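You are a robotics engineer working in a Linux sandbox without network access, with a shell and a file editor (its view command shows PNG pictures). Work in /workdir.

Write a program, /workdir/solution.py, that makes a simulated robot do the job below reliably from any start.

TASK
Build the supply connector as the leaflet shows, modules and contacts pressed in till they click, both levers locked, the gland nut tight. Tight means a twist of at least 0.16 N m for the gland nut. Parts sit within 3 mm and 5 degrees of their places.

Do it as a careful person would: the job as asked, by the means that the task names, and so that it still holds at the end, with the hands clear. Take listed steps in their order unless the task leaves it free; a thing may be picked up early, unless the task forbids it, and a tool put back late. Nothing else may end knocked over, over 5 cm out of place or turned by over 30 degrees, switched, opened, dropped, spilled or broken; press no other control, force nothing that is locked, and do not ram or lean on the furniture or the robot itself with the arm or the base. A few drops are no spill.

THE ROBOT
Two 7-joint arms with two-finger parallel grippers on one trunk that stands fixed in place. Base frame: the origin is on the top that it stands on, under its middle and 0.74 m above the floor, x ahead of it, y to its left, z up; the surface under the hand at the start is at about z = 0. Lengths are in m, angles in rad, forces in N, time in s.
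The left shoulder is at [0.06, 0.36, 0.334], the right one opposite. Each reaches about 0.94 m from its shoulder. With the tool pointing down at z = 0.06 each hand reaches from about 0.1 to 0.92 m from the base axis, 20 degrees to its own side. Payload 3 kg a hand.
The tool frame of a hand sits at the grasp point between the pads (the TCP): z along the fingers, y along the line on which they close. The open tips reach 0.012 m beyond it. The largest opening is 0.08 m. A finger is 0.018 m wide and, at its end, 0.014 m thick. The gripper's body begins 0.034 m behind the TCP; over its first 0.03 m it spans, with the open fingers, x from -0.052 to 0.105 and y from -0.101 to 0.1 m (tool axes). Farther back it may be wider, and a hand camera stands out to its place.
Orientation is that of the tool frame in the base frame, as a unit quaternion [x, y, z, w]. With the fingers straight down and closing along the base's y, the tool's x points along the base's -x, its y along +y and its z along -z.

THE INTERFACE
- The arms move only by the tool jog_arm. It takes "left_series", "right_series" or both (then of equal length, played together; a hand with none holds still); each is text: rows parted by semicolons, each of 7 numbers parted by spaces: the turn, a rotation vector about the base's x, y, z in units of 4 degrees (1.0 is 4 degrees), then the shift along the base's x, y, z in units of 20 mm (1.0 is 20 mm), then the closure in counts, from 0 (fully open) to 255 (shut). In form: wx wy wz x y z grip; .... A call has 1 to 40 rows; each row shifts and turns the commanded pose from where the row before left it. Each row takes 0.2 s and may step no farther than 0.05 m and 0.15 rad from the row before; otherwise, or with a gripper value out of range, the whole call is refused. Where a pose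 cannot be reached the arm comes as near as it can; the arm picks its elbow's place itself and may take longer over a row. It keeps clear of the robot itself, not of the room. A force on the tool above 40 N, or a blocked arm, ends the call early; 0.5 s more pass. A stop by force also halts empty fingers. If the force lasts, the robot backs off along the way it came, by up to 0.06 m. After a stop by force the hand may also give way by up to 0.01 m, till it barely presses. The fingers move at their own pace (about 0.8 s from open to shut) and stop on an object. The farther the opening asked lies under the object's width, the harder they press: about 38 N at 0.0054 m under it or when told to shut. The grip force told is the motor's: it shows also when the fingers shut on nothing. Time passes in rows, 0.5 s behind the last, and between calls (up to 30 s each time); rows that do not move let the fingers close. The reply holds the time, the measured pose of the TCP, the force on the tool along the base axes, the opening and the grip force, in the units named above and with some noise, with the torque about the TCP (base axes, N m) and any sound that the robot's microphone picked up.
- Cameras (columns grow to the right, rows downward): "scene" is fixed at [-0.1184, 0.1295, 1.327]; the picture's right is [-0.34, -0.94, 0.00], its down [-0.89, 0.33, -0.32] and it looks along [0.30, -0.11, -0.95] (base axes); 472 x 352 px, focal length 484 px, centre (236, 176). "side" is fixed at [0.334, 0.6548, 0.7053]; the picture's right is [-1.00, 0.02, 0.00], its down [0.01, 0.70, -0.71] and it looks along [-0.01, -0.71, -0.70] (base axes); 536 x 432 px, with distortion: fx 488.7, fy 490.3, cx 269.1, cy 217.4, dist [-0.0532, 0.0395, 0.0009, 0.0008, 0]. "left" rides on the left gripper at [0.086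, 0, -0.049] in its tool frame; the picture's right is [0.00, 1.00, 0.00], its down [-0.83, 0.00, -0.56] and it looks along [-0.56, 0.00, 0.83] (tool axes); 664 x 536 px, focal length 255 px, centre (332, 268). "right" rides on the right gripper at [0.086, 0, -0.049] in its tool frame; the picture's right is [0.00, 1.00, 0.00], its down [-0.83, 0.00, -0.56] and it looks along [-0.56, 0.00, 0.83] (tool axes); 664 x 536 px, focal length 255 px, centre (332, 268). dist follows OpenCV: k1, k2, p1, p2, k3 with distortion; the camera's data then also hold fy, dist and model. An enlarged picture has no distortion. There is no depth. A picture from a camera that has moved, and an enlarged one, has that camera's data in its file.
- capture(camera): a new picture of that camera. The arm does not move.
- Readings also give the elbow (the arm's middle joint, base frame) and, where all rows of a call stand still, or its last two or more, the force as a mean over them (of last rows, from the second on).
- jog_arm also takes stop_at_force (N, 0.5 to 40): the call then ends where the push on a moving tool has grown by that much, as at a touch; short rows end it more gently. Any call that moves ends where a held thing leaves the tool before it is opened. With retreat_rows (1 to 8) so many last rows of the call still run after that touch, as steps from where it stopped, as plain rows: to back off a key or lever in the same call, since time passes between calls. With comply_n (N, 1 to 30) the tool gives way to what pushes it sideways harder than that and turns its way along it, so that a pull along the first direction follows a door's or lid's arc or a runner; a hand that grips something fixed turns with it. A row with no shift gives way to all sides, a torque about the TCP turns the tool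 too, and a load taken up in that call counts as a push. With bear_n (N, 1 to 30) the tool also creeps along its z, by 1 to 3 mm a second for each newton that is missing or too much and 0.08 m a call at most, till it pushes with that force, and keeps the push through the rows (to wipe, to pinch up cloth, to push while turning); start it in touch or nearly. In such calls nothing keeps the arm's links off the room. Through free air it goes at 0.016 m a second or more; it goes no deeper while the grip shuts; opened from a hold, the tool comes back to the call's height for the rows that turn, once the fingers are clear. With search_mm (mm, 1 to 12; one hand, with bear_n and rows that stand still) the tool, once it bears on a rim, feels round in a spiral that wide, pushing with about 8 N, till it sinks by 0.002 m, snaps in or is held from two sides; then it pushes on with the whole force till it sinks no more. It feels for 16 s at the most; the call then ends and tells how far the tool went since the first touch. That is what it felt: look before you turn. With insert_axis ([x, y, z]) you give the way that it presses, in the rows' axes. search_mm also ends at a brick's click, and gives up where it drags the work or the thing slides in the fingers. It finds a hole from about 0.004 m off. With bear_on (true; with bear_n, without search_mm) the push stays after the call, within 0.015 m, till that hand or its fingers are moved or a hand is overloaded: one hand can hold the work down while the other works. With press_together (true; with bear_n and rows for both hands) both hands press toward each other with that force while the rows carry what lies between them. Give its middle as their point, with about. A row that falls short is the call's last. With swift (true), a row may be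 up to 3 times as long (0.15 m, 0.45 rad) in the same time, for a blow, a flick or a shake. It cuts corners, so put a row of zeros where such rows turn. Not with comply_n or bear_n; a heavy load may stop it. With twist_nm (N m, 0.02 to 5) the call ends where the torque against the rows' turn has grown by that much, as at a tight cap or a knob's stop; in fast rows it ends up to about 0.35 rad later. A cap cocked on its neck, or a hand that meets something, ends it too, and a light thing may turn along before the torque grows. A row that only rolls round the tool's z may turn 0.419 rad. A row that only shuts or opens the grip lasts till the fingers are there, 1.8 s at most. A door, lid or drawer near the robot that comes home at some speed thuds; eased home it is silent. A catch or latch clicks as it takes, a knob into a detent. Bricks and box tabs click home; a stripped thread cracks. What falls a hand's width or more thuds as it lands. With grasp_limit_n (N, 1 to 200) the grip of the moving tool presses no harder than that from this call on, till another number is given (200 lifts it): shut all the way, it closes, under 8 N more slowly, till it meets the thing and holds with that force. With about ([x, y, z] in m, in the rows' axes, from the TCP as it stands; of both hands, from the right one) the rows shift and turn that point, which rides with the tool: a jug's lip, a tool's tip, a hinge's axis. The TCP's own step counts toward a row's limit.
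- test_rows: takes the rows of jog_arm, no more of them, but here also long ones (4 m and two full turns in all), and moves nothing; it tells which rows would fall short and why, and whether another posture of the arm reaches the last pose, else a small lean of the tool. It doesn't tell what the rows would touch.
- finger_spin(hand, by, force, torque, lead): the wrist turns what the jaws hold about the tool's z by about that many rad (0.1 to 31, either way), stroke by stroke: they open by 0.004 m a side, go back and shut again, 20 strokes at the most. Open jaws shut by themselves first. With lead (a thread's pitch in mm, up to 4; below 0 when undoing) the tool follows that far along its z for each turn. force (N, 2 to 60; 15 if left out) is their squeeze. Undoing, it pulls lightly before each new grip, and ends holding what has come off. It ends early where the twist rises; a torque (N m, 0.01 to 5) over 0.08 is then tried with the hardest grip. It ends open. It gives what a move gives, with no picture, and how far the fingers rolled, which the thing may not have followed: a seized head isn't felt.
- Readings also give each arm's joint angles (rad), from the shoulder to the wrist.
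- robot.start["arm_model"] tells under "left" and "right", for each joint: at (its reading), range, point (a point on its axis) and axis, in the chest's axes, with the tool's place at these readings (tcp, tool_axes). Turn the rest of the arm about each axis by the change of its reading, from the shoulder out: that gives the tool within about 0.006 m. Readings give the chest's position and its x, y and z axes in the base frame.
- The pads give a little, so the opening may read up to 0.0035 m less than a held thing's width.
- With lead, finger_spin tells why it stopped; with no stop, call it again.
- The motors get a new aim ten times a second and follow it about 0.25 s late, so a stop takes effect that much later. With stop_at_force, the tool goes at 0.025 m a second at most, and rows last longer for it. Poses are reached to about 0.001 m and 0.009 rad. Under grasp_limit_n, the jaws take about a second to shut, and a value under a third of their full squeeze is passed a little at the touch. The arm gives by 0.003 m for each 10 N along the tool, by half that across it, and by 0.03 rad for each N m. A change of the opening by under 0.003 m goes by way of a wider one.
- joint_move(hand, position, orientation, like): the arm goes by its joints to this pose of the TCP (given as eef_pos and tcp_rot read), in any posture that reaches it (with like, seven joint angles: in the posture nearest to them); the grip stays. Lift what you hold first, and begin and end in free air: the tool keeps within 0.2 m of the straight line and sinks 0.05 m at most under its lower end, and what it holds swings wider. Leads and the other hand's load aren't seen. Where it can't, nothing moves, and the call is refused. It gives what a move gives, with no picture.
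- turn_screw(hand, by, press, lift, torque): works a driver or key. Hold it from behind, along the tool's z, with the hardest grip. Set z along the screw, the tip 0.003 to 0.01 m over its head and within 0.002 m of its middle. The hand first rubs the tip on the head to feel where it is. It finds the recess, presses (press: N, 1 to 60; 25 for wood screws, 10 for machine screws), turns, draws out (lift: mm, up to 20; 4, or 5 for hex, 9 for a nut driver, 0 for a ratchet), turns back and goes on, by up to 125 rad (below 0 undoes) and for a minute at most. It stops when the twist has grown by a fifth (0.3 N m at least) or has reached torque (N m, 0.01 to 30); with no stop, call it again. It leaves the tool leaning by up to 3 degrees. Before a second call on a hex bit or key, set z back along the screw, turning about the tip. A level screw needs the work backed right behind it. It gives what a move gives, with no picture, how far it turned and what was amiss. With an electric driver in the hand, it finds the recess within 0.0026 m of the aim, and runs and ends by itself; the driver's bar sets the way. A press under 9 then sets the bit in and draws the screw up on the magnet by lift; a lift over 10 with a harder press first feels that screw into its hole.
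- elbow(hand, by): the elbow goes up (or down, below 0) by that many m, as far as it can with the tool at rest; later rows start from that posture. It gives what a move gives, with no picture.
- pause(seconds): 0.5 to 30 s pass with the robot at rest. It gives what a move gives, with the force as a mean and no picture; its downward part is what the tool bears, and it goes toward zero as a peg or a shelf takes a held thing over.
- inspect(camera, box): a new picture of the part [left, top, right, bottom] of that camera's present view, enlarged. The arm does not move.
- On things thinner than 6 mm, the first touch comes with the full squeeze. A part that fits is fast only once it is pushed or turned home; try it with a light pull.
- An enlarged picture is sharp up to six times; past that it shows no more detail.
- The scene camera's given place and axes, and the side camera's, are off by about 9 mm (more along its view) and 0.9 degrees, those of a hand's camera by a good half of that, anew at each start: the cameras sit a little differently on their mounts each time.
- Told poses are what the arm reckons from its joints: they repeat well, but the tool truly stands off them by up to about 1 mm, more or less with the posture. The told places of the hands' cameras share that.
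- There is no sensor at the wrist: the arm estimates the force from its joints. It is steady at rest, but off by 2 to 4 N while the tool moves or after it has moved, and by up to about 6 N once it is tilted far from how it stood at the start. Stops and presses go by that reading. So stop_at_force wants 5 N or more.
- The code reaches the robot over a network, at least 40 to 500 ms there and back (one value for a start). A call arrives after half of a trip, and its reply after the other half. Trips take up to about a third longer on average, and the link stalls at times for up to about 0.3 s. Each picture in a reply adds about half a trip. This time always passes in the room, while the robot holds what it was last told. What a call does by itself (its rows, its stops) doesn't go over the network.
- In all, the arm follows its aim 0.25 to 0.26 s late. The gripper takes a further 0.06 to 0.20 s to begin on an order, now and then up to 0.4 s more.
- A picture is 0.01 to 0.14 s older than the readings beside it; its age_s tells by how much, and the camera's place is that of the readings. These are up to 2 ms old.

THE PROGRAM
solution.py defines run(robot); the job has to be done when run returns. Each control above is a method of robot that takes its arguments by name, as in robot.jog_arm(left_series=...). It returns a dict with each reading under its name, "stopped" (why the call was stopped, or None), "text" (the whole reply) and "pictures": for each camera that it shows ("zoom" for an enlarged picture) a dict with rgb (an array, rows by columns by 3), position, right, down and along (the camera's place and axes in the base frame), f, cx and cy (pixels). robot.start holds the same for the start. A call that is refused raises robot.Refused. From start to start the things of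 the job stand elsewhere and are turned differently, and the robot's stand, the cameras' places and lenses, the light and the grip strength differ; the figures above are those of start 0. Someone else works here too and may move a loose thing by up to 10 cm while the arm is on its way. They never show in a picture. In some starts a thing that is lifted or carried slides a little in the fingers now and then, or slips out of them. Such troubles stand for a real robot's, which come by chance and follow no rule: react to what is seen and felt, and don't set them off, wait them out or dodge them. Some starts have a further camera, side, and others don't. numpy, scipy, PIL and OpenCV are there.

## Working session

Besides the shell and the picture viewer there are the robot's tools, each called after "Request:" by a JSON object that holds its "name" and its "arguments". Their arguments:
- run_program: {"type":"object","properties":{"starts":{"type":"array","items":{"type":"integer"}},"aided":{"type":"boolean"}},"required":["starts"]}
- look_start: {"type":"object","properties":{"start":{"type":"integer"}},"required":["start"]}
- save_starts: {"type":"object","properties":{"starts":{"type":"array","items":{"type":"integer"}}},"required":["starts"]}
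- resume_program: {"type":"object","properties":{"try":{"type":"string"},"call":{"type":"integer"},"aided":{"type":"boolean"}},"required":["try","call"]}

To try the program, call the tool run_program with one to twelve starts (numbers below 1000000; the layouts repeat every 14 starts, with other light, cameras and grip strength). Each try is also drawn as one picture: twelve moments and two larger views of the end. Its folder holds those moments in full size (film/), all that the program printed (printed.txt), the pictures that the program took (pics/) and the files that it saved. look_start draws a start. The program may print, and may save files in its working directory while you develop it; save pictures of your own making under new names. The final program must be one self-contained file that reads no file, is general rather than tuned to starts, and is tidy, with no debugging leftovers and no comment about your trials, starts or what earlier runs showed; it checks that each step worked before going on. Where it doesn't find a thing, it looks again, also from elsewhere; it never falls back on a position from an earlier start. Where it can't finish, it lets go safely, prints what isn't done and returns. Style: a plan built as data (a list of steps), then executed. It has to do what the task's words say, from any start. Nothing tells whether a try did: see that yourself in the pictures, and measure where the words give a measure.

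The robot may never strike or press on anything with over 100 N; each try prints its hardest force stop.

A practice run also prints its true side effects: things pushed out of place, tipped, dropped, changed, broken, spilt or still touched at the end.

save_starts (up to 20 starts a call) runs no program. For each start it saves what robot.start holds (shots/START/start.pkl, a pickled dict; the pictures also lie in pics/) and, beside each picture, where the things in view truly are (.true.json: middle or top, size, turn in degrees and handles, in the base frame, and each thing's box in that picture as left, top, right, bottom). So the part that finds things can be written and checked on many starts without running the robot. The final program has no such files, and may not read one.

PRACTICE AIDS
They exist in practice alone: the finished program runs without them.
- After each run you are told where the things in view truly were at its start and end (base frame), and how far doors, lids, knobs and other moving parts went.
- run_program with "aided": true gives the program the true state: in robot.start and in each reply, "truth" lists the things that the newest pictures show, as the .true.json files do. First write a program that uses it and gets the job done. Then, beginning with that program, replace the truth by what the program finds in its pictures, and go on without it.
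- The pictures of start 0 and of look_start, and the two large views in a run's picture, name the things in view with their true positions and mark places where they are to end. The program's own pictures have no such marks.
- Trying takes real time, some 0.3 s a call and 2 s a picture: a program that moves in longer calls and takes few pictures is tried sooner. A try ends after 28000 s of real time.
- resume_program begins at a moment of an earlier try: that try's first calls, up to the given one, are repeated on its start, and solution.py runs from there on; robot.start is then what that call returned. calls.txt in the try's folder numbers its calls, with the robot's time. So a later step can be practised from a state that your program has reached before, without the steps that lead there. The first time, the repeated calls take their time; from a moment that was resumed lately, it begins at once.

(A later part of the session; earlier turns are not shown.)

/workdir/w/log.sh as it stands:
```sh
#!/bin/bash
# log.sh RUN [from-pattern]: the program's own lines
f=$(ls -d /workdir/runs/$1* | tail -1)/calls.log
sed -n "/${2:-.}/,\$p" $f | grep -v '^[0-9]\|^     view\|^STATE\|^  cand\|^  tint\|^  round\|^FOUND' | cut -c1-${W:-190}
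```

Request:
{"name": "run_program", "arguments": {"starts": [71,76,77,79,80,82,83]}}

```text
start 71: the program ran to its end; ended at 689 s after 433 calls; force stops 0; side effects: none; picture: runs/041_start71/film.png
truly, at the start (base frame, m): module frame middle [0.379, -0.127, 0.009], turned -77.0 degrees; red gasket middle [0.218, -0.478, 0.013], turned -78.0 degrees; connector hood middle [0.386, -0.585, 0.04], turned 124.0 degrees; blue gland plug middle [0.214, -0.61, 0.012], turned 105.0 degrees; beige signal module middle [0.385, 0.045, 0.018], turned 37.0 degrees; blue air module middle [0.391, 0.192, 0.018], turned -156.0 degrees; black power module middle [0.051, 0.169, 0.018], turned 45.0 degrees; green data module middle [0.114, -0.032, 0.018], turned 116.0 degrees; orange motor module middle [0.46, -0.124, 0.018], turned 27.0 degrees; white coax module middle [0.444, 0.019, 0.018], turned -96.0 degrees; power contact middle [0.157, -0.156, 0.017], turned -80.0 degrees; power contact middle [0.183, -0.356, 0.017], turned 63.0 degrees; gland nut middle [0.222, -0.71, 0.013], turned 2.0 degrees; connector leaflet middle [0.607, -0.157, 0.133], turned -89.0 degrees; gasket rest middle [0.218, -0.478, 0.005], turned -78.0 degrees; right locking lever middle [0.255, -0.283, 0.027], turned to 48.0 degrees (shut 0.0, open 48.0)
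truly, at the end (base frame, m): module frame middle [0.256, -0.177, 0.049], turned -90.0 degrees; red gasket middle [0.255, -0.18, 0.039], turned -90.0 degrees; connector hood middle [0.256, -0.179, 0.082], turned 90.0 degrees; beige signal module middle [0.256, -0.129, 0.061], turned 90.0 degrees; blue air module middle [0.256, -0.15, 0.061], turned 90.0 degrees; black power module middle [0.256, -0.17, 0.061], turned 90.0 degrees; green data module middle [0.256, -0.191, 0.061], turned -90.0 degrees; orange motor module middle [0.256, -0.211, 0.061], turned -90.0 degrees; white coax module middle [0.256, -0.232, 0.061], turned 90.0 degrees; power contact middle [0.249, -0.17, 0.08], turned -61.0 degrees; power contact middle [0.264, -0.171, 0.08], turned 1.0 degrees
truly, parts that move: right locking lever turns from 0 (shut) to 48 (open) degrees: 48 at the start, 48 to 48 on the way, 48 at the end; left locking lever turns from 0 (shut) to 48 (open) degrees: 48 at the start, 0 to 48 on the way, 0.2 at the end
Trouble with locking the right lever: no hand can get at the right lever
Trouble with locking the right lever: no hand can get at the right lever
Trouble with locking the right lever: no hand can get at the right lever
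Trouble with locking the right lever: no hand can get at the right lever
Trouble with locking the right lever: no hand can get at the right lever
Trouble with locking the right lever: no hand can get at the right lever
Not done: locking the right lever; the plug in the hood; the nut on the hood; tightening the nut

start 76: the program ran to its end; ended at 1146 s after 671 calls; force stops 0; side effects: none; picture: runs/041_start76/film.png
truly, at the start (base frame, m): module frame middle [0.417, -0.077, 0.009], turned -122.0 degrees; red gasket middle [0.161, -0.481, 0.013], turned -98.0 degrees; connector hood middle [0.246, -0.683, 0.04], turned 27.0 degrees; blue gland plug middle [0.471, -0.393, 0.012], turned -49.0 degrees; beige signal module middle [0.375, 0.076, 0.009], turned 25.0 degrees; blue air module middle [0.07, -0.049, 0.018], turned 12.0 degrees; black power module middle [0.435, 0.23, 0.018], turned 0.0 degrees; green data module middle [0.303, 0.222, 0.022], turned -4.0 degrees; orange motor module middle [0.056, 0.097, 0.018], turned -48.0 degrees; white coax module middle [0.374, 0.021, 0.018], turned 72.0 degrees; power contact middle [0.459, 0.047, 0.017], turned -148.0 degrees; power contact middle [0.15, -0.226, 0.017], turned 168.0 degrees; gland nut middle [0.375, -0.527, 0.013], turned 95.0 degrees; connector leaflet middle [0.604, -0.099, 0.133], turned -93.0 degrees; contact rack middle [0.37, -0.265, 0.009], turned -90.0 degrees; right locking lever middle [0.255, -0.283, 0.027], turned to 48.0 degrees (shut 0.0, open 48.0)
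truly, at the end (base frame, m): module frame middle [0.256, -0.177, 0.049], turned -90.0 degrees; red gasket middle [0.257, -0.185, 0.049], turned -92.0 degrees; connector hood middle [0.246, -0.683, 0.04], turned 27.0 degrees; blue gland plug middle [0.471, -0.393, 0.012], turned -49.0 degrees; beige signal module middle [0.256, -0.129, 0.061], turned -90.0 degrees; blue air module middle [0.256, -0.15, 0.061], turned -90.0 degrees; black power module middle [0.256, -0.17, 0.061], turned -90.0 degrees; green data module middle [0.256, -0.191, 0.061], turned 90.0 degrees; orange motor module middle [0.256, -0.212, 0.061], turned 90.0 degrees; white coax module middle [0.256, -0.232, 0.061], turned 90.0 degrees; power contact middle [0.249, -0.171, 0.08], turned -118.0 degrees; power contact middle [0.264, -0.171, 0.08], turned -161.0 degrees; gland nut middle [0.375, -0.527, 0.013], turned 95.0 degrees
truly, parts that move: right locking lever turns from 0 (shut) to 48 (open) degrees: 48 at the start, 48 to 48 on the way, 48 at the end; left locking lever turns from 0 (shut) to 48 (open) degrees: 48 at the start, 48 to 48 on the way, 48 at the end
Trouble with the gasket on the housing: the gasket does not sit in the fingers as it should
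While clearing the right hand: the gasket slipped out of the fingers
Trouble with the gasket on the housing: the right hand was stopped: out of reach
While clearing the right hand: the gasket slipped out of the fingers
Trouble with the gasket on the housing: the gasket cannot be gripped where it seems to lie
Trouble with the gasket on the housing: the gasket cannot be gripped where it seems to lie
Trouble with the gasket on the housing: the gasket cannot be gripped where it seems to lie
Trouble with the gasket on the housing: the gasket cannot be gripped where it seems to lie
Trouble with the gasket on the housing: the gasket cannot be gripped where it seems to lie
Not done: the gasket on the housing; the hood on the housing; locking the left lever; locking the right lever; the plug in the hood; the nut on the hood; tighte

start 77: the program ran to its end; ended at 1145 s after 641 calls; force stops 0; side effects: none; picture: runs/041_start77/film.png
truly, at the start (base frame, m): module frame middle [0.426, 0.161, 0.009], turned -90.0 degrees; red gasket middle [0.327, -0.34, 0.013], turned -110.0 degrees; connector hood middle [0.178, -0.601, 0.04], turned 168.0 degrees; blue gland plug middle [0.433, -0.2, 0.012], turned -34.0 degrees; beige signal module middle [0.093, 0.097, 0.018], turned 146.0 degrees; blue air module middle [0.371, 0.186, 0.018], turned -14.0 degrees; black power module middle [0.486, 0.333, 0.018], turned -141.0 degrees; green data module middle [0.358, 0.361, 0.018], turned 74.0 degrees; orange motor module middle [0.132, 0.043, 0.018], turned -86.0 degrees; white coax module middle [0.132, -0.004, 0.018], turned -54.0 degrees; power contact middle [0.377, 0.048, 0.017], turned 150.0 degrees; power contact middle [0.312, -0.197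, 0.015], turned -84.0 degrees; gland nut middle [0.01, -0.219, 0.013], turned -63.0 degrees; connector leaflet middle [0.6, 0.015, 0.133], turned -99.0 degrees; contact rack middle [0.37, -0.165, 0.009], turned -90.0 degrees; module tray middle [0.265, 0.215, 0.006], turned -90.0 degrees
truly, at the end (base frame, m): module frame middle [0.254, -0.075, 0.049], turned -90.0 degrees; red gasket middle [0.255, -0.08, 0.039], turned -90.0 degrees; connector hood middle [0.255, -0.08, 0.082], turned 90.0 degrees; blue gland plug middle [0.255, -0.08, 0.12], turned -19.0 degrees; beige signal module middle [0.255, -0.028, 0.061], turned 90.0 degrees; blue air module middle [0.254, -0.048, 0.061], turned -91.0 degrees; black power module middle [0.254, -0.069, 0.061], turned 90.0 degrees; green data module middle [0.254, -0.089, 0.061], turned 90.0 degrees; orange motor module middle [0.254, -0.11, 0.061], turned -90.0 degrees; white coax module middle [0.254, -0.131, 0.061], turned 90.0 degrees; power contact middle [0.262, -0.069, 0.08], turned -45.0 degrees; power contact middle [0.247, -0.069, 0.08], turned 59.0 degrees; gland nut middle [0.255, -0.08, 0.123], turned 59.0 degrees
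truly, parts that move: right locking lever turns from 0 (shut) to 48 (open) degrees: 48 at the start, -0 to 48 on the way, 0 at the end; left locking lever turns from 0 (shut) to 48 (open) degrees: 48 at the start, -0 to 48 on the way, 0 at the end
Trouble with the gasket on the housing: the gasket cannot be brought there as it is held
While clearing the left hand: the gasket cannot be brought there as it is held
While clearing the left hand: the gasket cannot be brought there as it is held
While clearing the left hand: the gasket cannot be brought there as it is held
Trouble with the gasket on the housing: the gasket does not sit in the fingers as it should
While clearing the left hand: the gasket slipped out of the fingers
The connector is built.

start 79: the program did not end by itself; ended at 110 s after 76 calls; force stops 0; side effects: none; picture: runs/041_start79/film.png
truly, at the start (base frame, m): module frame middle [0.396, 0.035, 0.009], turned 80.0 degrees; red gasket middle [0.25, -0.308, 0.013], turned -94.0 degrees; connector hood middle [0.356, -0.267, 0.04], turned 93.0 degrees; blue gland plug middle [0.449, -0.421, 0.012], turned 75.0 degrees; beige signal module middle [0.279, 0.123, 0.018], turned -151.0 degrees; blue air module middle [0.13, -0.029, 0.018], turned -6.0 degrees; black power module middle [0.042, 0.188, 0.018], turned -102.0 degrees; green data module middle [0.397, 0.216, 0.018], turned -20.0 degrees; orange motor module middle [0.086, -0.047, 0.018], turned 125.0 degrees; white coax module middle [0.375, 0.275, 0.018], turned -175.0 degrees; power contact middle [0.148, -0.18, 0.017], turned -6.0 degrees; power contact middle [0.165, -0.319, 0.005], turned -89.0 degrees; gland nut middle [0.451, -0.316, 0.013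], turned -169.0 degrees; connector leaflet middle [0.56, 0.039, 0.133], turned -95.0 degrees; gasket rest middle [0.25, -0.308, 0.005], turned -94.0 degrees; contact rack middle [0.37, -0.115, 0.009], turned -90.0 degrees
truly, at the end (base frame, m): module frame middle [0.396, 0.035, 0.009], turned 80.0 degrees; red gasket middle [0.25, -0.308, 0.013], turned -94.0 degrees; connector hood middle [0.356, -0.267, 0.04], turned 93.0 degrees; blue gland plug middle [0.449, -0.421, 0.012], turned 75.0 degrees; beige signal module middle [0.279, 0.123, 0.018], turned -151.0 degrees; blue air module middle [0.13, -0.029, 0.018], turned -6.0 degrees; black power module middle [0.042, 0.188, 0.018], turned -102.0 degrees; green data module middle [0.397, 0.216, 0.018], turned -20.0 degrees; orange motor module middle [0.086, -0.047, 0.018], turned 125.0 degrees; white coax module middle [0.375, 0.275, 0.018], turned -175.0 degrees; power contact middle [0.148, -0.18, 0.017], turned -6.0 degrees; power contact middle [0.165, -0.319, 0.005], turned -89.0 degrees; gland nut middle [0.451, -0.316, 0.013], turned -169.0 degrees
truly, parts that move: left locking lever turns from 0 (shut) to 48 (open) degrees: 48 at the start, 48 to 48 on the way, 48 at the end; right locking lever turns from 0 (shut) to 48 (open) degrees: 48 at the start, 48 to 48 on the way, 48 at the end

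start 80: the program ran to its end; ended at 978 s after 556 calls; force stops 0; side effects: none; picture: runs/041_start80/film.png
truly, at the start (base frame, m): module frame middle [0.36, 0.066, 0.009], turned -91.0 degrees; red gasket middle [0.221, -0.24, 0.013], turned -103.0 degrees; connector hood middle [0.481, -0.399, 0.04], turned -140.0 degrees; blue gland plug middle [0.394, -0.281, 0.012], turned 179.0 degrees; beige signal module middle [0.286, 0.458, 0.022], turned 123.0 degrees; blue air module middle [0.041, 0.199, 0.009], turned -175.0 degrees; black power module middle [0.103, 0.146, 0.018], turned -145.0 degrees; green data module middle [0.249, 0.289, 0.022], turned 100.0 degrees; orange motor module middle [0.404, 0.2, 0.018], turned -87.0 degrees; white coax module middle [0.433, 0.283, 0.018], turned 109.0 degrees; power contact middle [0.426, 0.097, 0.017], turned -109.0 degrees; power contact middle [0.333, -0.244, 0.017], turned -103.0 degrees; gland nut middle [0.076, -0.235, 0.013], turned 81.0 degrees; connector leaflet middle [0.601, 0.001, 0.133], turned -92.0 degrees; module tray middle [0.284, 0.362, 0.006], turned -92.0 degrees; left locking lever middle [0.255, 0.123, 0.027], turned to 48.0 degrees (shut 0.0, open 48.0)
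truly, at the end (base frame, m): module frame middle [0.255, 0.023, 0.049], turned -90.0 degrees; red gasket middle [0.255, 0.02, 0.039], turned 90.0 degrees; connector hood middle [0.255, 0.02, 0.082], turned -91.0 degrees; blue gland plug middle [0.255, 0.021, 0.12], turned 167.0 degrees; beige signal module middle [0.255, 0.071, 0.061], turned 90.0 degrees; black power module middle [0.255, 0.03, 0.061], turned 90.0 degrees; green data module middle [0.255, 0.009, 0.061], turned -91.0 degrees; orange motor module middle [0.255, -0.012, 0.061], turned -90.0 degrees; white coax module middle [0.255, -0.032, 0.061], turned -90.0 degrees; power contact middle [0.248, 0.03, 0.081], turned -75.0 degrees; power contact middle [0.263, 0.03, 0.08], turned -33.0 degrees; gland nut middle [0.255, 0.02, 0.123], turned -1.0 degrees
truly, parts that move: left locking lever turns from 0 (shut) to 48 (open) degrees: 48 at the start, 0.1 to 48 on the way, 0.1 at the end; right locking lever turns from 0 (shut) to 48 (open) degrees: 48 at the start, 0.1 to 48 on the way, 0.1 at the end
Trouble with the hood on the housing: the hood is not where it was
The connector is built.

start 82: the program ran to its end; ended at 1022 s after 615 calls; force stops 1, the hardest at 40 N; side effects: none; picture: runs/041_start82/film.png
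truly, at the start (base frame, m): module frame middle [0.399, -0.016, 0.009], turned 137.0 degrees; red gasket middle [0.197, -0.343, 0.013], turned -93.0 degrees; connector hood middle [0.374, -0.474, 0.04], turned 140.0 degrees; blue gland plug middle [0.253, -0.586, 0.012], turned 18.0 degrees; beige signal module middle [0.456, 0.159, 0.018], turned -37.0 degrees; blue air module middle [0.284, 0.396, 0.018], turned -19.0 degrees; black power module middle [0.296, 0.175, 0.022], turned 128.0 degrees; green data module middle [0.427, 0.088, 0.018], turned -110.0 degrees; orange motor module middle [0.241, 0.208, 0.022], turned 52.0 degrees; white coax module middle [0.057, 0.163, 0.018], turned 90.0 degrees; power contact middle [0.163, -0.008, 0.017], turned 91.0 degrees; power contact middle [0.32, -0.22, 0.017], turned 148.0 degrees; gland nut middle [0.329, -0.346, 0.013], turned 21.0 degrees; connector leaflet middle [0.607, -0.102, 0.133], turned -95.0 degrees; gasket rest middle [0.197, -0.343, 0.005], turned -93.0 degrees; right locking lever middle [0.255, -0.183, 0.027], turned to 48.0 degrees (shut 0.0, open 48.0)
truly, at the end (base frame, m): module frame middle [0.364, -0.027, 0.023], turned -48.0 degrees; red gasket middle [0.414, -0.112, 0.006], turned -21.0 degrees; connector hood middle [0.374, -0.474, 0.04], turned 140.0 degrees; blue gland plug middle [0.253, -0.586, 0.012], turned 18.0 degrees; beige signal module middle [0.341, 0.016, 0.019], turned -48.0 degrees; blue air module middle [0.355, 0.001, 0.019], turned 132.0 degrees; black power module middle [0.369, -0.014, 0.02], turned 132.0 degrees; green data module middle [0.383, -0.029, 0.021], turned -48.0 degrees; orange motor module middle [0.396, -0.044, 0.021], turned 132.0 degrees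; white coax module middle [0.41, -0.06, 0.022], turned -48.0 degrees; power contact middle [0.382, -0.003, 0.009], turned 135.0 degrees; power contact middle [0.384, 0.0, 0.023], turned 65.0 degrees; gland nut middle [0.329, -0.346, 0.013], turned 21.0 degrees
truly, parts that move: right locking lever turns from 0 (shut) to 48 (open) degrees: 48 at the start, 48 to 48 on the way, 48 at the end; left locking lever turns from 0 (shut) to 48 (open) degrees: 48 at the start, 48 to 48 on the way, 48 at the end
Trouble with the gasket on the housing: the gasket does not go home
Trouble with the gasket on the housing: the left arm was stopped: stopped (left hand): the held thing left the tool; the commanded pose is now the mea
While clearing the left hand: the gasket slipped out of the fingers
Trouble with the gasket on the housing: the gasket does not sit in the fingers as it should
While clearing the left hand: the gasket slipped out of the fingers
Trouble with the gasket on the housing: the gasket slipped out of the fingers
Trouble with the gasket on the housing: the gasket cannot be brought there as it is held
While clearing the right hand: the right arm was stopped: stopped (right hand): the held thing left the tool; the commanded pose is now the measured o
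While clearing the right hand: the gasket slipped out of the fingers
Trouble with the gasket on the housing: the gasket does not sit in the fingers as it should
While clearing the left hand: the gasket slipped out of the fingers
Trouble with the gasket on the housing: the gasket cannot be brought there as it is held
While clearing the right hand: the gasket slipped out of the fingers
Not done: the gasket on the housing; the hood on the housing; locking the left lever; locking the right lever; the plug in the hood; the nut on the hood; tighte

start 83: the program ran to its end; ended at 1124 s after 537 calls; force stops 0; side effects: none; picture: runs/041_start83/film.png
truly, at the start (base frame, m): module frame middle [0.068, 0.154, 0.009], turned 47.0 degrees; red gasket middle [0.192, -0.285, 0.013], turned -67.0 degrees; connector hood middle [0.197, -0.497, 0.04], turned 163.0 degrees; blue gland plug middle [0.342, -0.303, 0.012], turned 66.0 degrees; beige signal module middle [0.113, 0.027, 0.018], turned -178.0 degrees; blue air module middle [0.387, 0.022, 0.018], turned 70.0 degrees; black power module middle [0.24, 0.456, 0.018], turned -177.0 degrees; green data module middle [0.346, 0.387, 0.018], turned -131.0 degrees; orange motor module middle [0.373, 0.112, 0.018], turned 173.0 degrees; white coax module middle [0.457, 0.096, 0.018], turned -56.0 degrees; power contact middle [0.285, 0.107, 0.016], turned 138.0 degrees; gland nut middle [0.055, -0.122, 0.013], turned 11.0 degrees; connector leaflet middle [0.614, -0.106, 0.133], turned -92.0 degrees; contact rack middle [0.381, -0.115, 0.009], turned -106.0 degrees; right locking lever middle [0.255, -0.133, 0.027], turned to 48.0 degrees (shut 0.0, open 48.0); module tray middle [0.265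, 0.265, 0.006], turned -90.0 degrees
truly, at the end (base frame, m): module frame middle [0.254, -0.027, 0.049], turned -90.0 degrees; red gasket middle [0.255, -0.03, 0.039], turned -90.0 degrees; connector hood middle [0.255, -0.03, 0.082], turned -91.0 degrees; blue gland plug middle [0.255, -0.03, 0.12], turned 64.0 degrees; beige signal module middle [0.254, 0.021, 0.061], turned -90.0 degrees; blue air module middle [0.254, 0.0, 0.061], turned 90.0 degrees; black power module middle [0.254, -0.021, 0.061], turned -90.0 degrees; green data module middle [0.254, -0.041, 0.061], turned -90.0 degrees; orange motor module middle [0.254, -0.062, 0.061], turned 90.0 degrees; white coax module middle [0.254, -0.082, 0.061], turned 90.0 degrees; power contact middle [0.247, -0.021, 0.08], turned -143.0 degrees; gland nut middle [0.255, -0.03, 0.123], turned 179.0 degrees
truly, parts that move: right locking lever turns from 0 (shut) to 48 (open) degrees: 48 at the start, 0 to 48 on the way, 0 at the end; left locking lever turns from 0 (shut) to 48 (open) degrees: 48 at the start, -0 to 48 on the way, 0 at the end
Trouble with the nut on the hood: the nut is not where it was
The connector is built.
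```

```bash
cd /workdir/w; tail -5 ../runs/041_start79/calls.log | cut -c1-250; tail -5 ../runs/041_start79/printed.txt | cut -c1-250; tail -3 ../runs/041_start79/calls.txt | cut -c1-200; for r in 76 77; do echo "--- $r"; W=170 ./log.sh 041_start$r "===== the gasket" | grep -v '^right_\|^chest\|^left_\|^pick gasket None\|^EXC' | sed '/===== the hood/,$d' | head -48; done
```

```text
     view 44
74 t=77.1 inspect left {'box': [148, 115, 447, 356]} p [222.3 465.7 345.7] F [1.2, -0.1, 0.3] open 80.0 g 0.0  
     view 45
75 t=77.1 capture left {} p [222.4 465.6 345.7] F [1.2, -0.1, 0.3] open 80.0 g 0.0  
     view 46
74 77.5 s inspect
75 77.7 s capture
76 109.6 s joint_move
--- 76
===== the gasket on the housing 0 step 14 cpu 103
pick gasket ('right', '[ 0.   10.91 12.88] yaw 90.00 tilt 165.00', 73, np.float64(5.3), Nudge(skew=0.0, offset=0.0, leeway=0.0))
loose gasket [ 161.27 -481.38    9.81] yaw 172.42 tilt 0.00 moved [-0.6 -0.4 -0.2] 0.71 265
gripped 50.8 [ 0.4641 -0.3095  0.4138]
held gasket moved [1.9 1.6 3.1] [ 0.3 -8.8 -0.3] 0.29 257

Trouble with the gasket on the housing: the gasket does not sit in the fingers as it should
While clearing the right hand: the gasket slipped out of the fingers
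===== the gasket on the housing 1 step 14 cpu 108
pick gasket ('right', '[  0.   -10.91  12.88] yaw -90.00 tilt 165.00', 73, np.float64(5.3), Nudge(skew=0.0, offset=0.0, leeway=0.0))
loose gasket [ 165.69 -482.55    9.99] yaw -6.52 tilt 0.00 moved [ 0.  -0.3 -0. ] 0.73 263
gripped 44.3 [-0.3517 -0.3182  0.5313]
held gasket moved [-0.6  0.2  1.9] [ 0.2 -0.5  0.2] 0.58 200
held gasket moved [-0.1  0.   0. ] [-0.1  0.  -0.1] 0.65 211
host housing [ 255.64 -179.11   -0.12] yaw 0.09 tilt 0.00 moved [ 0.3  0.2 -0.1] 0.62 319
held gasket moved [ 0.6 -0.  -0.9] [0.  0.3 0. ] 0.59 205
host housing [ 255.89 -179.4     0.24] yaw 0.06 tilt 0.00 moved [ 0.5 -0.1  0.2] 0.57 238
held gasket moved [-0.1 -0.   0.1] [-0.1 -0.1  0. ] 0.70 194
host housing [ 255.9  -179.52    0.15] yaw 0.06 tilt 0.00 moved [ 0.5 -0.2  0.1] 0.54 203
held gasket moved [-0.  -0.   0.1] [0.2 0.  0. ] 0.68 157
host housing [ 256.08 -179.68    0.09] yaw 0.05 tilt 0.00 moved [ 0.7 -0.4  0.1] 0.59 119

Trouble with the gasket on the housing: the right hand was stopped: out of reach
While clearing the right hand: the gasket slipped out of the fingers
===== the gasket on the housing 2 step 14 cpu 121
    examined 3 level [ 535.69 -114.19    7.86] yaw -3.67 tilt 180.00 0.55 askew [ 536.12 -115.1     4.25] yaw -3.26 tilt 178.26 0.75 154

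Trouble with the gasket on the housing: the gasket cannot be gripped where it seems to lie
===== the gasket on the housing 3 step 14 cpu 133
    examined 3 level [ 252.05 -184.37   59.37] yaw -0.04 tilt 180.00 0.45 askew [ 252.11 -184.36   53.59] yaw 0.07 tilt 1.34 0.47 487
    examined 1 level [544.59 -14.11  15.52] yaw -3.54 tilt 180.00 0.36 askew [541.97 -13.44   8.57] yaw -3.23 tilt 166.54 0.76 57

Trouble with the gasket on the housing: the gasket cannot be gripped where it seems to lie
===== the gasket on the housing 4 step 14 cpu 179
    examined 2 level [539.63 -10.22   8.09] yaw -3.37 tilt 0.00 0.56 askew [539.77  -7.9   18.02] yaw -3.40 tilt 17.12 0.67 166

Trouble with the gasket on the housing: the gasket cannot be gripped where it seems to lie
===== the gasket on the housing 5 step 14 cpu 191
    examined 2 level [544.55  32.79   5.33] yaw -3.51 tilt 180.00 0.38 askew [544.48  31.72  -2.05] yaw -4.60 tilt 3.48 0.43 114
    examined 2 level [544.55  32.79   5.33] yaw -3.51 tilt 180.00 0.38 askew [544.48  31.72  -2.05] yaw -4.60 tilt 3.48 0.43 114
    examined 3 level [ 252.04 -184.27   59.59] yaw 0.07 tilt 180.00 0.46 askew [ 251.88 -184.36   53.26] yaw -0.02 tilt 0.67 0.47 490
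    examined 1 level [546.23 -15.07   9.77] yaw -3.37 tilt 0.00 0.37 askew [545.31 -16.03  17.  ] yaw -3.43 tilt 161.90 0.66 24

Trouble with the gasket on the housing: the gasket cannot be gripped where it seems to lie
===== the gasket on the housing 6 step 14 cpu 234
    examined 2 level [548.65  34.73  17.11] yaw -3.46 tilt 180.00 0.29 askew [543.87  35.38  13.57] yaw -3.45 tilt 162.81 0.56 106

Trouble with the gasket on the housing: the gasket cannot be gripped where it seems to lie
--- 77
===== the gasket on the housing 0 step 14 cpu 122
pick gasket ('left', '[ 0. 20. 13.] yaw -90.00 tilt 180.00', 73, np.float64(4.4), Nudge(skew=0.0, offset=0.0, leeway=0.0))
loose gasket [ 326.6  -338.97    9.72] yaw 160.03 tilt 0.00 moved [-0.   0.6 -0.3] 0.68 270
gripped 38.2 [0.7279 0.3658 0.2847]
held gasket moved [-4.6  0.6  0.8] [0.1 0.1 0. ] 0.51 230

Trouble with the gasket on the housing: the gasket cannot be brought there as it is held
While clearing the left hand: the gasket cannot be brought there as it is held
While clearing the left hand: the gasket cannot be brought there as it is held
While clearing the left hand: the gasket cannot be brought there as it is held
the gasket was set down out of place
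===== the gasket on the housing 1 step 14 cpu 128
pick gasket ('left', '[  0. -20.  13.] yaw 90.00 tilt 180.00', 73, np.float64(4.4), Nudge(skew=0.0, offset=0.0, leeway=0.0))
loose gasket [ 326.71 -339.29    9.98] yaw -20.11 tilt 0.00 moved [ 0.2  0.1 -0. ] 0.68 267
gripped 47.0 [ 0.0637 -0.1309  0.4227]
held gasket moved [ 6.1 -0.5 -1.3] [ 0.9 -1.3  0. ] 0.34 204

Trouble with the gasket on the housing: the gasket does not sit in the fingers as it should
While clearing the left hand: the gasket slipped out of the fingers
===== the gasket on the housing 2 step 14 cpu 132
pick gasket ('left', '[ 0. 20. 13.] yaw -90.00 tilt 180.00', 73, np.float64(5.2), Nudge(skew=0.0, offset=0.0, leeway=0.0))
loose gasket [ 326.4  -342.05    9.44] yaw 160.40 tilt 0.00 moved [ 0.3  0.9 -0.6] 0.68 273
gripped 43.7 [-0.0901  0.1918  0.1644]
held gasket moved [ 3.  -0.   2.8] [-0.   0.2  0.1] 0.60 199
held gasket moved [ 0.9  0.1 -0.1] [ 0.8 -0.  -0. ] 0.59 210
host housing [254.83 -79.15   0.  ] yaw 0.00 tilt 0.00 moved [0.1 0.1 0. ] 0.73 348
held gasket moved [-4.3 -0.2 -1.4] [-1.1 -0.2  0. ] 0.60 197
host housing [254.77 -79.13   0.02] yaw 0.03 tilt 0.00 moved [0.  0.2 0. ] 0.70 410
held gasket moved [ 0.1 -0.1 -0. ] [-0.3 -0.  -0. ] 0.62 197
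host housing [254.87 -79.07  -0.04] yaw 0.05 tilt 0.00 moved [ 0.1  0.2 -0. ] 0.70 334
held gasket moved [-0.1 -0.   0. ] [-0.1  0.   0. ] 0.63 196
host housing [254.82 -79.2    0.15] yaw 0.04 tilt 0.00 moved [0.1 0.1 0.2] 0.72 330
held gasket moved [-0.  -0.2 -0.1] [-1.1 -0.  -0. ] 0.62 150
host housing [254.65 -79.16   0.77] yaw 0.07 tilt 0.00 moved [-0.1  0.1  0.8] 0.66 148
in [-0.3 -0.6  1.6] [-0.9 -0.1  1.4] lift 0.0
host housing [254.61 -78.67  -0.05] yaw 0.10 tilt 0.00 moved [-0.1  0.6 -0. ] 0.76 210
push 8 [ 0.1  0.1 -0.5] [ 0.3 -0.5  2.5] 0
pressed -0.5 [ 0.3 -0.5  2.5] 0
host housing [254.98 -78.71   0.57] yaw 0.04 tilt 0.00 moved [0.3 0.6 0.6] 0.74 210
push 8 [ 0.5 -0.1 -1.2] [ 0.9 -0.5  1.4] 0
pressed -1.2 [ 0.9 -0.5  1.4] 0
host housing [254.79 -78.74   0.72] yaw -0.01 tilt 0.00 moved [0.1 0.5 0.7] 0.72 235
seated gasket [254.38 -78.9   35.8 ] yaw -0.09 tilt 0.00 [-0.4 -0.2 -0.9] 0.90 76 clicks 0
```

```bash
cd /workdir/w; for r in 82 80 83 71; do echo "--- $r"; W=170 ./log.sh 041_start$r "===== the gasket" | grep -v '^right_\|^chest\|^left_\|^pick gasket None\|^EXC' | sed '/===== the hood/,$d' | head -42; done
```

```text
--- 82
===== the gasket on the housing 0 step 14 cpu 99
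pick gasket ('left', '[-12.25 -79.5   13.18] yaw -0.00 tilt 140.00', 15, np.float64(14.6), Nudge(skew=0.0, offset=0.0, leeway=0.0))
loose gasket [ 197.24 -343.35   10.06] yaw 177.36 tilt 0.00 moved [-0.1 -0.   0.1] 0.75 362
gripped 4.1 [ 0.664  -0.9012  2.2631]
held gasket moved [-0.6 -0.9  3. ] [0.3 1.6 0.7] 0.63 313
held gasket moved [-0.1  0.   0.3] [-0.3  1.5 -0.1] 0.67 369
pick gasket ('left', '[  0. -20.  14.] yaw 90.00 tilt 180.00', 73, np.float64(5.2), Nudge(skew=0.0, offset=0.0, leeway=0.0))
loose gasket [480.27 259.78   0.33] yaw 149.74 tilt 0.00 moved [ 0.3 -0.3  0.3] 0.78 263
gripped 40.9 [0.2556 0.3483 0.2732]
held gasket moved [-1.3 -0.2  1. ] [-0.1 -0.1 -0.1] 0.57 237
held gasket moved [-4.2  0.1  0.4] [ 0.1  0.4 -0. ] 0.57 228
host housing [256.16 -79.67  -0.01] yaw 0.11 tilt 0.00 moved [ 0.8  0.3 -0. ] 0.69 329
held gasket moved [-3.7 -0.  -1.6] [ 0.2 -0.2  0. ] 0.43 278
host housing [255.91 -79.63  -0.15] yaw 0.10 tilt 0.00 moved [ 0.6  0.3 -0.2] 0.75 299
held gasket moved [ 0.4  0.  -0.1] [ 0.2 -0.1  0. ] 0.46 276
host housing [256.14 -79.72  -0.07] yaw 0.10 tilt 0.00 moved [ 0.8  0.2 -0.1] 0.72 282
held gasket moved [0. 0. 0.] [0.2 0.  0. ] 0.46 276
host housing [256.16 -79.73  -0.07] yaw 0.10 tilt 0.00 moved [ 0.8  0.2 -0.1] 0.72 282
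held gasket moved [ 2.5  0.2 -0.1] [ 0.9 -0.2  0. ] 0.49 213
host housing [255.9  -79.86   0.18] yaw 0.14 tilt 0.00 moved [0.6 0.1 0.2] 0.63 213
held gasket moved [ 2.9 -0.   0.4] [-0.   0.4 -0. ] 0.53 153
host housing [255.9  -79.72  -0.13] yaw 0.02 tilt 0.00 moved [ 0.6  0.2 -0.1] 0.66 205
held gasket moved [-3.2  0.4 -0.1] [ 1.5 -0.1 -0.1] 0.55 190
host housing [255.64 -79.68   0.36] yaw -0.04 tilt 0.00 moved [0.3 0.3 0.4] 0.61 148
in [ 0.8 -0.5  2.8] [0.1 0.3 4.3] lift 0.0
host housing [256.5  -79.63  -0.01] yaw 0.16 tilt 0.00 moved [ 1.1  0.3 -0. ] 0.66 276
push 8 [ 0.1 -0.5  4.3] [0.3 0.7 1.9] 0
pressed 4.3 [0.3 0.7 1.9] 0
host housing [256.01 -79.56   0.03] yaw 0.20 tilt 0.00 moved [0.7 0.4 0. ] 0.71 226
push 8 [ 0.2  0.1 12.1] [-0.1  0.3  2.7] 0
pressed 12.1 [-0.1  0.3  2.7] 0
    examined 3 level [254.97 -82.89  43.01] yaw -0.49 tilt 0.00 0.53 askew [254.93 -81.36  42.26] yaw -0.57 tilt 4.62 0.65 376

Trouble with the gasket on the housing: the gasket does not go home
===== the gasket on the housing 1 step 14 cpu 115
pick gasket ('left', '[  0.   -10.91  12.88] yaw -90.00 tilt 165.00', 73, np.float64(4.7), Nudge(skew=0.0, offset=0.0, leeway=0.0))
loose gasket [255.84 -78.27  43.3 ] yaw -0.09 tilt 4.62 moved [0.9 3.1 1. ] 0.47 196
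gripped 57.1 [-0.0153  0.1442  0.016 ]
held gasket moved [-4.  -0.1  6.2] [ 0.3  3.8 -0.4] 0.73 170

Trouble with the gasket on the housing: the left arm was stopped: stopped (left hand): the held thing left the tool; the commanded pose is now the measured one
While clearing the left hand: the gasket slipped out of the fingers
--- 80
===== the gasket on the housing 0 step 14 cpu 114
pick gasket ('left', '[  0. -20.  13.] yaw 90.00 tilt 180.00', 73, np.float64(4.2), Nudge(skew=0.0, offset=0.0, leeway=0.0))
loose gasket [ 222.14 -240.39   10.38] yaw 166.92 tilt 0.00 moved [ 0.7 -1.2  0.4] 0.65 268
gripped 36.5 [-0.27   -0.0935  0.3205]
held gasket moved [2.5 0.1 1.5] [-0.7  0.5  0.2] 0.57 198
held gasket moved [-0.6  0.1  0.3] [ 0.3  0.2 -0. ] 0.54 204
host housing [255.36  20.09   0.02] yaw 0.01 tilt 0.00 moved [ 1.3 -2.   0. ] 0.63 361
held gasket moved [-0.6 -0.  -2.2] [ 0.2 -0.6  0. ] 0.53 218
host housing [255.34  20.     0.08] yaw -0.05 tilt 0.00 moved [ 1.2 -2.1  0.1] 0.66 354
held gasket moved [-2.3  0.   0.2] [0.4 0.3 0. ] 0.52 234
host housing [255.51  20.     0.15] yaw -0.05 tilt 0.00 moved [ 1.4 -2.1  0.2] 0.67 324
held gasket moved [0.5 0.  0.1] [-0.7 -0.1 -0.1] 0.48 173
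host housing [256.35  21.34   0.51] yaw 0.70 tilt 0.00 moved [ 2.2 -0.7  0.5] 0.41 219
in [-0.3 -0.9  2.2] [-3.8  0.8  1.2] lift 0.0
host housing [255.37  20.49  -0.35] yaw -0.18 tilt 0.00 moved [ 1.3 -1.6 -0.4] 0.64 271
push 8 [ 0.2 -0.4 -0.4] [0.4 0.9 1.1] 0
pressed -0.4 [0.4 0.9 1.1] 0
host housing [256.21  19.29   0.67] yaw -0.06 tilt 0.00 moved [ 2.1 -2.8  0.7] 0.56 257
push 8 [ 0.2 -0.5 -1.1] [-0.1  3.  -0.9] 0
pressed -1.1 [-0.1  3.  -0.9] 0
host housing [255.68  20.38   0.15] yaw -0.08 tilt 0.00 moved [ 1.6 -1.7  0.2] 0.61 278
seated gasket [255.5   19.45  35.5 ] yaw 0.15 tilt 0.00 [-0.2 -0.9 -0.7] 0.66 149 clicks 0
--- 83
===== the gasket on the housing 0 step 14 cpu 97
pick gasket ('right', '[ 0.  79.5 14. ] yaw -0.00 tilt 180.00', 21, np.float64(6.9), Nudge(skew=0.0, offset=0.0, leeway=0.0))
loose gasket [ 191.32 -286.06   10.33] yaw 22.43 tilt 0.00 moved [-0.4 -1.5  0.3] 0.77 324
gripped 3.8 [ 0.313   0.3723 -0.1321]
held gasket moved [0.1 0.5 0.4] [-0.1  0.1 -0.3] 0.57 219
held gasket moved [ 0.2 -0.   0.4] [-0.2  0.4 -0.4] 0.54 225
pick gasket ('right', '[  0. -20.  14.] yaw 90.00 tilt 180.00', 73, np.float64(5.8), Nudge(skew=0.0, offset=0.0, leeway=0.0))
loose gasket [ 460.13 -470.19    0.55] yaw 59.40 tilt 0.00 moved [0.1 0.5 0.6] 0.71 263
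gripped 42.1 [-0.141   0.0692  0.649 ]
held gasket moved [-0.1  0.3  0.5] [ 0.2 -0.5 -0.2] 0.61 243
held gasket moved [ 0.   0.1 -0.2] [-0.   0.1 -0. ] 0.68 243
host housing [256.07 -31.24   0.01] yaw -0.20 tilt 0.00 moved [ 0.8 -0.5  0. ] 0.72 303
held gasket moved [-0.3  0.  -1. ] [ 0.3  0.5 -0. ] 0.71 266
host housing [256.01 -31.43  -0.03] yaw -0.18 tilt 0.00 moved [ 0.7 -0.7 -0. ] 0.76 350
held gasket moved [ 0. -0.  0.] [-0.1 -0.   0. ] 0.72 265
host housing [256.15 -31.5   -0.14] yaw -0.20 tilt 0.00 moved [ 0.9 -0.8 -0.1] 0.75 327
held gasket moved [-0.   0.1 -0. ] [ 0.3  0.1 -0. ] 0.72 230
host housing [256.35 -31.56   0.13] yaw -0.18 tilt 0.00 moved [ 1.1 -0.8  0.1] 0.72 162
in [-0.1 -0.3  1.2] [-1.3 -0.5  1.5] lift 0.0
host housing [255.28 -31.65  -0.47] yaw -0.20 tilt 0.00 moved [-0.  -0.9 -0.5] 0.76 224
push 8 [ 0.2 -0.4 -0.5] [-1.2  0.7  0.8] 0
pressed -0.5 [-1.2  0.7  0.8] 0
host housing [254.88 -30.86  -0.4 ] yaw -0.08 tilt 0.00 moved [-0.4 -0.1 -0.4] 0.74 218
push 8 [0.4 0.2 0.3] [-1.  -0.9  1.1] 0
pressed 0.3 [-1.  -0.9  1.1] 0
host housing [254.95 -30.77  -0.18] yaw -0.07 tilt 0.00 moved [-0.3 -0.  -0.2] 0.73 234
seated gasket [254.79 -31.24  35.49] yaw -0.27 tilt 0.00 [-0.2 -0.5 -0.3] 0.90 75 clicks 0
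--- 71
===== the gasket on the housing 0 step 14 cpu 103
pick gasket ('right', '[ 0. 20. 13.] yaw -90.00 tilt 180.00', 73, np.float64(5.3), Nudge(skew=0.0, offset=0.0, leeway=0.0))
loose gasket [ 218.41 -477.12   10.22] yaw -167.91 tilt 0.00 moved [0.  1.2 0.2] 0.68 249
gripped 43.2 [ 0.4001 -0.0196  0.3841]
held gasket moved [0.1 0.5 1.1] [ 0.  -0.2 -0.2] 0.71 245
held gasket moved [-0.  -0.   0.3] [ 0.2  0.5 -0. ] 0.68 245
host housing [ 255.17 -179.31    0.18] yaw 0.11 tilt 0.00 moved [0.4 0.4 0.2] 0.71 354
held gasket moved [-0.3  0.1 -1.5] [ 0.2 -0.1 -0. ] 0.66 279
host housing [ 255.42 -179.38    0.4 ] yaw 0.10 tilt 0.00 moved [0.7 0.4 0.4] 0.77 351
held gasket moved [ 0.1 -0.   0. ] [-0.  -0.1  0. ] 0.62 277
host housing [ 255.4  -179.43    0.43] yaw 0.08 tilt 0.00 moved [0.7 0.3 0.4] 0.78 293
held gasket moved [0. 0. 0.] [ 0.2 -0.   0. ] 0.64 246
host housing [ 255.4  -179.54    0.35] yaw 0.12 tilt 0.00 moved [0.7 0.2 0.4] 0.59 256
in [-0.1 -0.1  2. ] [-0.6 -1.2 -0.2] lift 0.0
host housing [ 255.81 -178.97   -0.12] yaw 0.17 tilt 0.00 moved [ 1.1  0.8 -0.1] 0.64 279
push 8 [ 0.1 -0.  -0.2] [ 0.2 -0.3  3. ] 0
pressed -0.2 [ 0.2 -0.3  3. ] 0
host housing [ 255.82 -179.46    0.72] yaw 0.07 tilt 0.00 moved [1.1 0.3 0.7] 0.54 303
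push 8 [-0.6 -0.1 -1.2] [0.7 1.1 1.8] 0
pressed -1.2 [0.7 1.1 1.8] 0
host housing [ 256.13 -179.32    0.78] yaw 0.07 tilt 0.00 moved [1.4 0.4 0.8] 0.54 302
seated gasket [ 257.22 -177.94   39.01] yaw 0.12 tilt 0.00 [1.1 1.4 2.2] 0.63 149 clicks 0
```

```bash
cd /workdir/w; cat /sys/fs/cgroup/memory.events /sys/fs/cgroup/memory.max /sys/fs/cgroup/memory.peak 2>&1 | tr '\n' ' '; dmesg 2>/dev/null | tail -3; echo; sed -n '/===== the gasket/,/^pressed/p' ../runs/041_start71/calls.log | grep '^[0-9]\|view' | grep -v inspect | cut -c1-190 | head -44; sed -n '/===== the gasket on the housing 0/,/STATE 14_1/p' ../runs/041_start76/calls.log | grep '^[0-9]\|view' | grep -v inspect | cut -c1-230 | tail -12
```

```text
cat: /sys/fs/cgroup/memory.events: No such file or directory cat: /sys/fs/cgroup/memory.max: No such file or directory cat: /sys/fs/cgroup/memory.peak: No such file or directory 
321 t=507.9 joint_move left {} p [590.5  10.  471.2] F [0.7, -1.2, 3.8] open 14.8 g 0.1 q [0.197, -0.019, 0.415, 1.878, -0.201, 0.852, 0.74] drift 0.06 head pan, tilt: [-0.367, 1.143]
322 t=510.5 joint_move left {} p [535.5 359.4 846.3] F [2.8, 1.5, 3.9] open 14.8 g 0.2 q [0.033, -0.45, -0.019, 1.6, -0.019, 1.0, 0.014] drift 0.03 head pan, tilt: [-0.367, 1.143]
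323 t=512.2 jog_arm right {'right_series': 1, 'grasp_limit_n': 200} p [ 535.6 -359.6  847.2] F [-1.4, -0.8, -0.3] open 73.1 g 0.1  head pan, tilt: [-0.367, 1.143]
324 t=514.1 joint_move right {} p [ 623.  -521.6  679.6] F [-2.4, -0.9, -0.1] open 73.1 g 0.0 q [0.031, -0.318, -0.229, 1.895, -0.525, 0.67, -0.66] drift 0.02 head pan, tilt: [-0.367, 1.143]
325 t=515.9 joint_move right {} p [ 629.7 -590.4  472.6] F [-0.7, -0.1, -1.5] open 73.1 g 0.0 q [0.098, -0.188, -0.487, 2.19, -1.084, 0.349, -1.295] drift 0.01 head pan, tilt: [-0.367, 1.143
326 t=517.6 joint_move right {} p [ 534.1 -570.7  254.4] F [-0.2, -1.1, 0.4] open 73.1 g 0.1 q [-0.002, -0.052, -0.585, 2.482, -1.625, 0.019, -1.936] drift 0.15 head pan, tilt: [-0.367, 1.14
327 t=519.3 joint_move right {} p [ 331.3 -475.2  114. ] F [-0.9, -1.5, -0.1] open 73.1 g 0.0 q [0.143, 0.065, -0.927, 2.78, -2.155, -0.295, -2.604] drift 0.05 head pan, tilt: [-0.367, 1.143
328 t=520.9 joint_move right {} p [ 222.3 -498.2   78.1] F [0.4, -0.8, -2.9] open 73.1 g 0.1 q [-0.019, 0.178, -0.871, 2.793, -2.609, -0.276, -3.187] drift 0.04 head pan, tilt: [-0.367, 1.14
     view 110
330 t=522.8 jog_arm right {'right_series': 5} p [ 222.6 -497.1   61.9] F [0.5, -0.5, -0.2] open 73.1 g 0.0  head pan, tilt: [-0.367, 1.143]
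331 t=525.4 jog_arm right {'right_series': 10, 'stop_at_force': 8} p [ 223.  -496.8   23.6] F [-1.1, -1.8, 0.7] open 73.1 g 0.1  head pan, tilt: [-0.367, 1.143]
332 t=527.7 jog_arm right {'right_series': 1, 'grasp_limit_n': 2} p [ 223.  -496.7   23.6] F [-0.6, -1.6, 0.3] open 43.2 g 0.1  head pan, tilt: [-0.367, 1.143]
333 t=529.3 jog_arm right {'right_series': 5} p [ 222.4 -496.3   78.1] F [-0.2, -1.9, -1.7] open 40.3 g 1.9  head pan, tilt: [-0.367, 1.143]
     view 111
335 t=532.3 joint_move right {} p [ 330.  -393.5  140.2] F [-1.7, -1.2, -1.9] open 40.3 g 2.6 q [-0.586, -0.08, 0.202, 2.752, -2.63, -0.328, -2.492] drift 0.04 head pan, tilt: [-0.367, 1.143
336 t=534.6 joint_move right {} p [ 343.8 -298.   160.7] F [-1.1, -1.9, -0.4] open 40.3 g 1.9 q [-0.955, -0.307, 1.058, 2.712, -2.592, -0.386, -1.892] drift 0.02 head pan, tilt: [-0.367, 1.1
337 t=536.3 joint_move right {} p [ 254.2 -199.9  130.6] F [-2.1, -1.2, -0.1] open 40.3 g 1.9 q [-1.1, -0.25, 1.616, 2.688, -2.595, -0.506, -1.538] drift 0.02 head pan, tilt: [-0.367, 1.143]
     view 112
     view 113
340 t=539.3 jog_arm right {'right_series': 6} p [ 254.7 -199.2  103.6] F [1.1, -0.4, -0.7] open 56.5 g 5.5  head pan, tilt: [-0.367, 1.143]
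     view 114
     view 115
343 t=541.3 jog_arm right {'right_series': 4} p [ 254.9 -199.4   95.1] F [-1.1, -0.9, -0.8] open 56.9 g 4.4  head pan, tilt: [-0.367, 1.143]
     view 116
     view 117
346 t=543.5 jog_arm right {'right_series': 5} p [ 254.6 -199.7   75. ] F [-0.6, -0.7, -1.4] open 56.9 g 4.0  head pan, tilt: [-0.367, 1.143]
347 t=544.9 jog_arm right {'right_series': 4} p [ 254.6 -199.7   75. ] F [-0.8, -0.3, -1.8] open 56.9 g 4.0  head pan, tilt: [-0.367, 1.143]
348 t=546.4 jog_arm right {'right_series': 4} p [ 255.5 -199.    74.8] F [0.4, -1.6, -1.9] open 56.9 g 4.1  head pan, tilt: [-0.367, 1.143]
     view 118
     view 119
351 t=548.5 jog_arm right {'right_series': 4} p [ 255.  -199.8   66.9] F [0.3, -0.7, -0.8] open 56.9 g 3.8  head pan, tilt: [-0.367, 1.143]
352 t=551.1 jog_arm right {'right_series': 10, 'stop_at_force': 10} p [ 254.9 -199.7   51.8] F [-0.6, -1.2, -0.2] open 56.9 g 4.0  head pan, tilt: [-0.367, 1.143]
353 t=552.4 jog_arm right {'right_series': 1, 'grasp_limit_n': 200} p [ 254.9 -199.7   51.8] F [-0.8, -0.6, 0.0] open 60.8 g 0.1  head pan, tilt: [-0.367, 1.143]
354 t=554.0 jog_arm right {'right_series': 5} p [ 254.9 -199.3  106.8] F [-0.6, -1.4, -0.5] open 60.8 g 0.0  head pan, tilt: [-0.367, 1.143]
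355 t=557.9 joint_move right {} p [225.5 -61.8 201.2] F [2.4, -0.9, 2.4] open 60.8 g 0.1 q [-0.92, 0.592, 1.286, 2.726, -2.225, -0.384, -1.712] drift 0.01 head pan, tilt: [-0.367, 1.143]
356 t=560.1 joint_move right {} p [ 356.6 -149.7  136.8] F [-1.1, -3.6, -1.3] open 60.8 g 0.1 q [-1.169, -0.311, 1.606, 2.618, -2.168, -0.309, -1.593] drift 0.06 head pan, tilt: [-0.367, 1.1
357 t=561.7 joint_move right {} p [ 564.1 -106.9  323.2] F [-0.4, -0.8, 0.4] open 60.8 g 0.1 q [-0.899, -0.339, 1.232, 2.354, -1.655, 0.019, -1.152] drift 0.01 head pan, tilt: [-0.367, 1.143
358 t=563.2 joint_move right {} p [ 643.5 -171.3  571. ] F [-2.2, -0.8, -0.4] open 60.8 g 0.0 q [-0.564, -0.358, 0.794, 2.098, -1.117, 0.361, -0.771] drift 0.03 head pan, tilt: [-0.367, 1.14
359 t=565.6 joint_move right {} p [ 535.3 -359.7  846.4] F [-0.4, 1.8, 1.6] open 60.8 g 0.1 q [0.0, -0.449, 0.0, 1.597, 0.005, 1.005, -0.002] drift 0.01 head pan, tilt: [-0.367, 1.143]
360 t=567.6 jog_arm left {'left_series': 1, 'grasp_limit_n': 200} p [534.4 359.7 847.2] F [1.7, 0.7, 3.6] open 49.0 g 0.0  head pan, tilt: [-0.367, 1.143]
361 t=569.5 joint_move left {} p [622.4 188.7 661.6] F [0.7, -0.3, 3.9] open 49.0 g 0.1 q [0.208, -0.241, 0.099, 1.772, -0.124, 0.892, -0.791] drift 0.03 head pan, tilt: [-0.367, 1.143]
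362 t=571.5 joint_move left {} p [593.1  20.1 457.1] F [-0.2, -1.0, 2.2] open 49.0 g 0.0 q [0.391, -0.03, 0.202, 1.936, -0.204, 0.791, -1.614] drift 0.07 head pan, tilt: [-0.367, 1.143]
363 t=573.4 joint_move left {} p [459.1 -98.9 263.3] F [0.6, 0.0, 1.7] open 49.0 g 0.1 q [0.506, 0.176, 0.375, 2.105, -0.286, 0.677, -2.438] drift 0.04 head pan, tilt: [-0.367, 1.143]
364 t=575.4 joint_move left {} p [ 254.  -134.5  110.8] F [1.0, -1.0, 0.7] open 49.0 g 0.0 q [0.574, 0.394, 0.595, 2.276, -0.415, 0.572, -3.225] drift 0.03 head pan, tilt: [-0.367, 1.143]
349 t=617.3 joint_move right {} p [ 676.5 -439.5  517.2] F [1.3, 1.4, 2.6] open 73.1 g 0.0 q [-0.101, -0.166, 0.014, 2.065, -0.777, 0.562, -0.044] drift 0.02 
350 t=620.1 joint_move right {} p [ 538.2 -378.5  147.8] F [0.0, 1.5, 1.5] open 73.1 g 0.1 q [-0.152, 0.117, -0.017, 2.532, -1.576, 0.12, -0.072] drift 0.01 
351 t=621.7 joint_move right {} p [ 370.7 -516.6   85.1] F [0.2, 0.8, 1.1] open 73.1 g 0.1 q [-0.435, 0.187, -0.318, 2.67, -1.995, -0.171, -0.206] drift 0.09 
352 t=623.4 joint_move right {} p [ 158.8 -506.6   77.4] F [0.8, -0.9, -0.2] open 73.1 g 0.0 q [-0.752, 0.267, -0.569, 2.775, -2.56, -0.45, -0.183] drift 0.05 
     view 112
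354 t=626.4 jog_arm right {'right_series': 5} p [ 158.5 -502.2   59.8] F [0.0, -1.7, 1.1] open 73.1 g 0.0  
355 t=629.1 jog_arm right {'right_series': 10, 'stop_at_force': 8} p [ 160.3 -492.6   23.1] F [-0.3, -0.4, 0.4] open 73.1 g 0.2  
356 t=631.3 jog_arm right {'right_series': 1, 'grasp_limit_n': 2} p [ 160.3 -492.5   23.1] F [-0.3, -0.6, 1.1] open 50.8 g 1.3  
357 t=633.0 jog_arm right {'right_series': 5} p [ 159.5 -492.8   77.9] F [-1.0, -0.5, -0.8] open 36.0 g 0.1  
     view 113
359 t=636.0 jog_arm right {'right_series': 5} p [ 159.9 -492.8  128.8] F [0.9, -0.6, -1.2] open 0.0 g 0.1  
360 t=636.9 jog_arm right {'right_series': 5} p [ 160.5 -492.3  131.9] F [0.4, -0.4, -1.8] open 0.0 g 0.1  right hand out of reach, approached as far as the arm can: row 1 (row 1: joint 5, 6 at its end (1 is at the shoulder); shor
```

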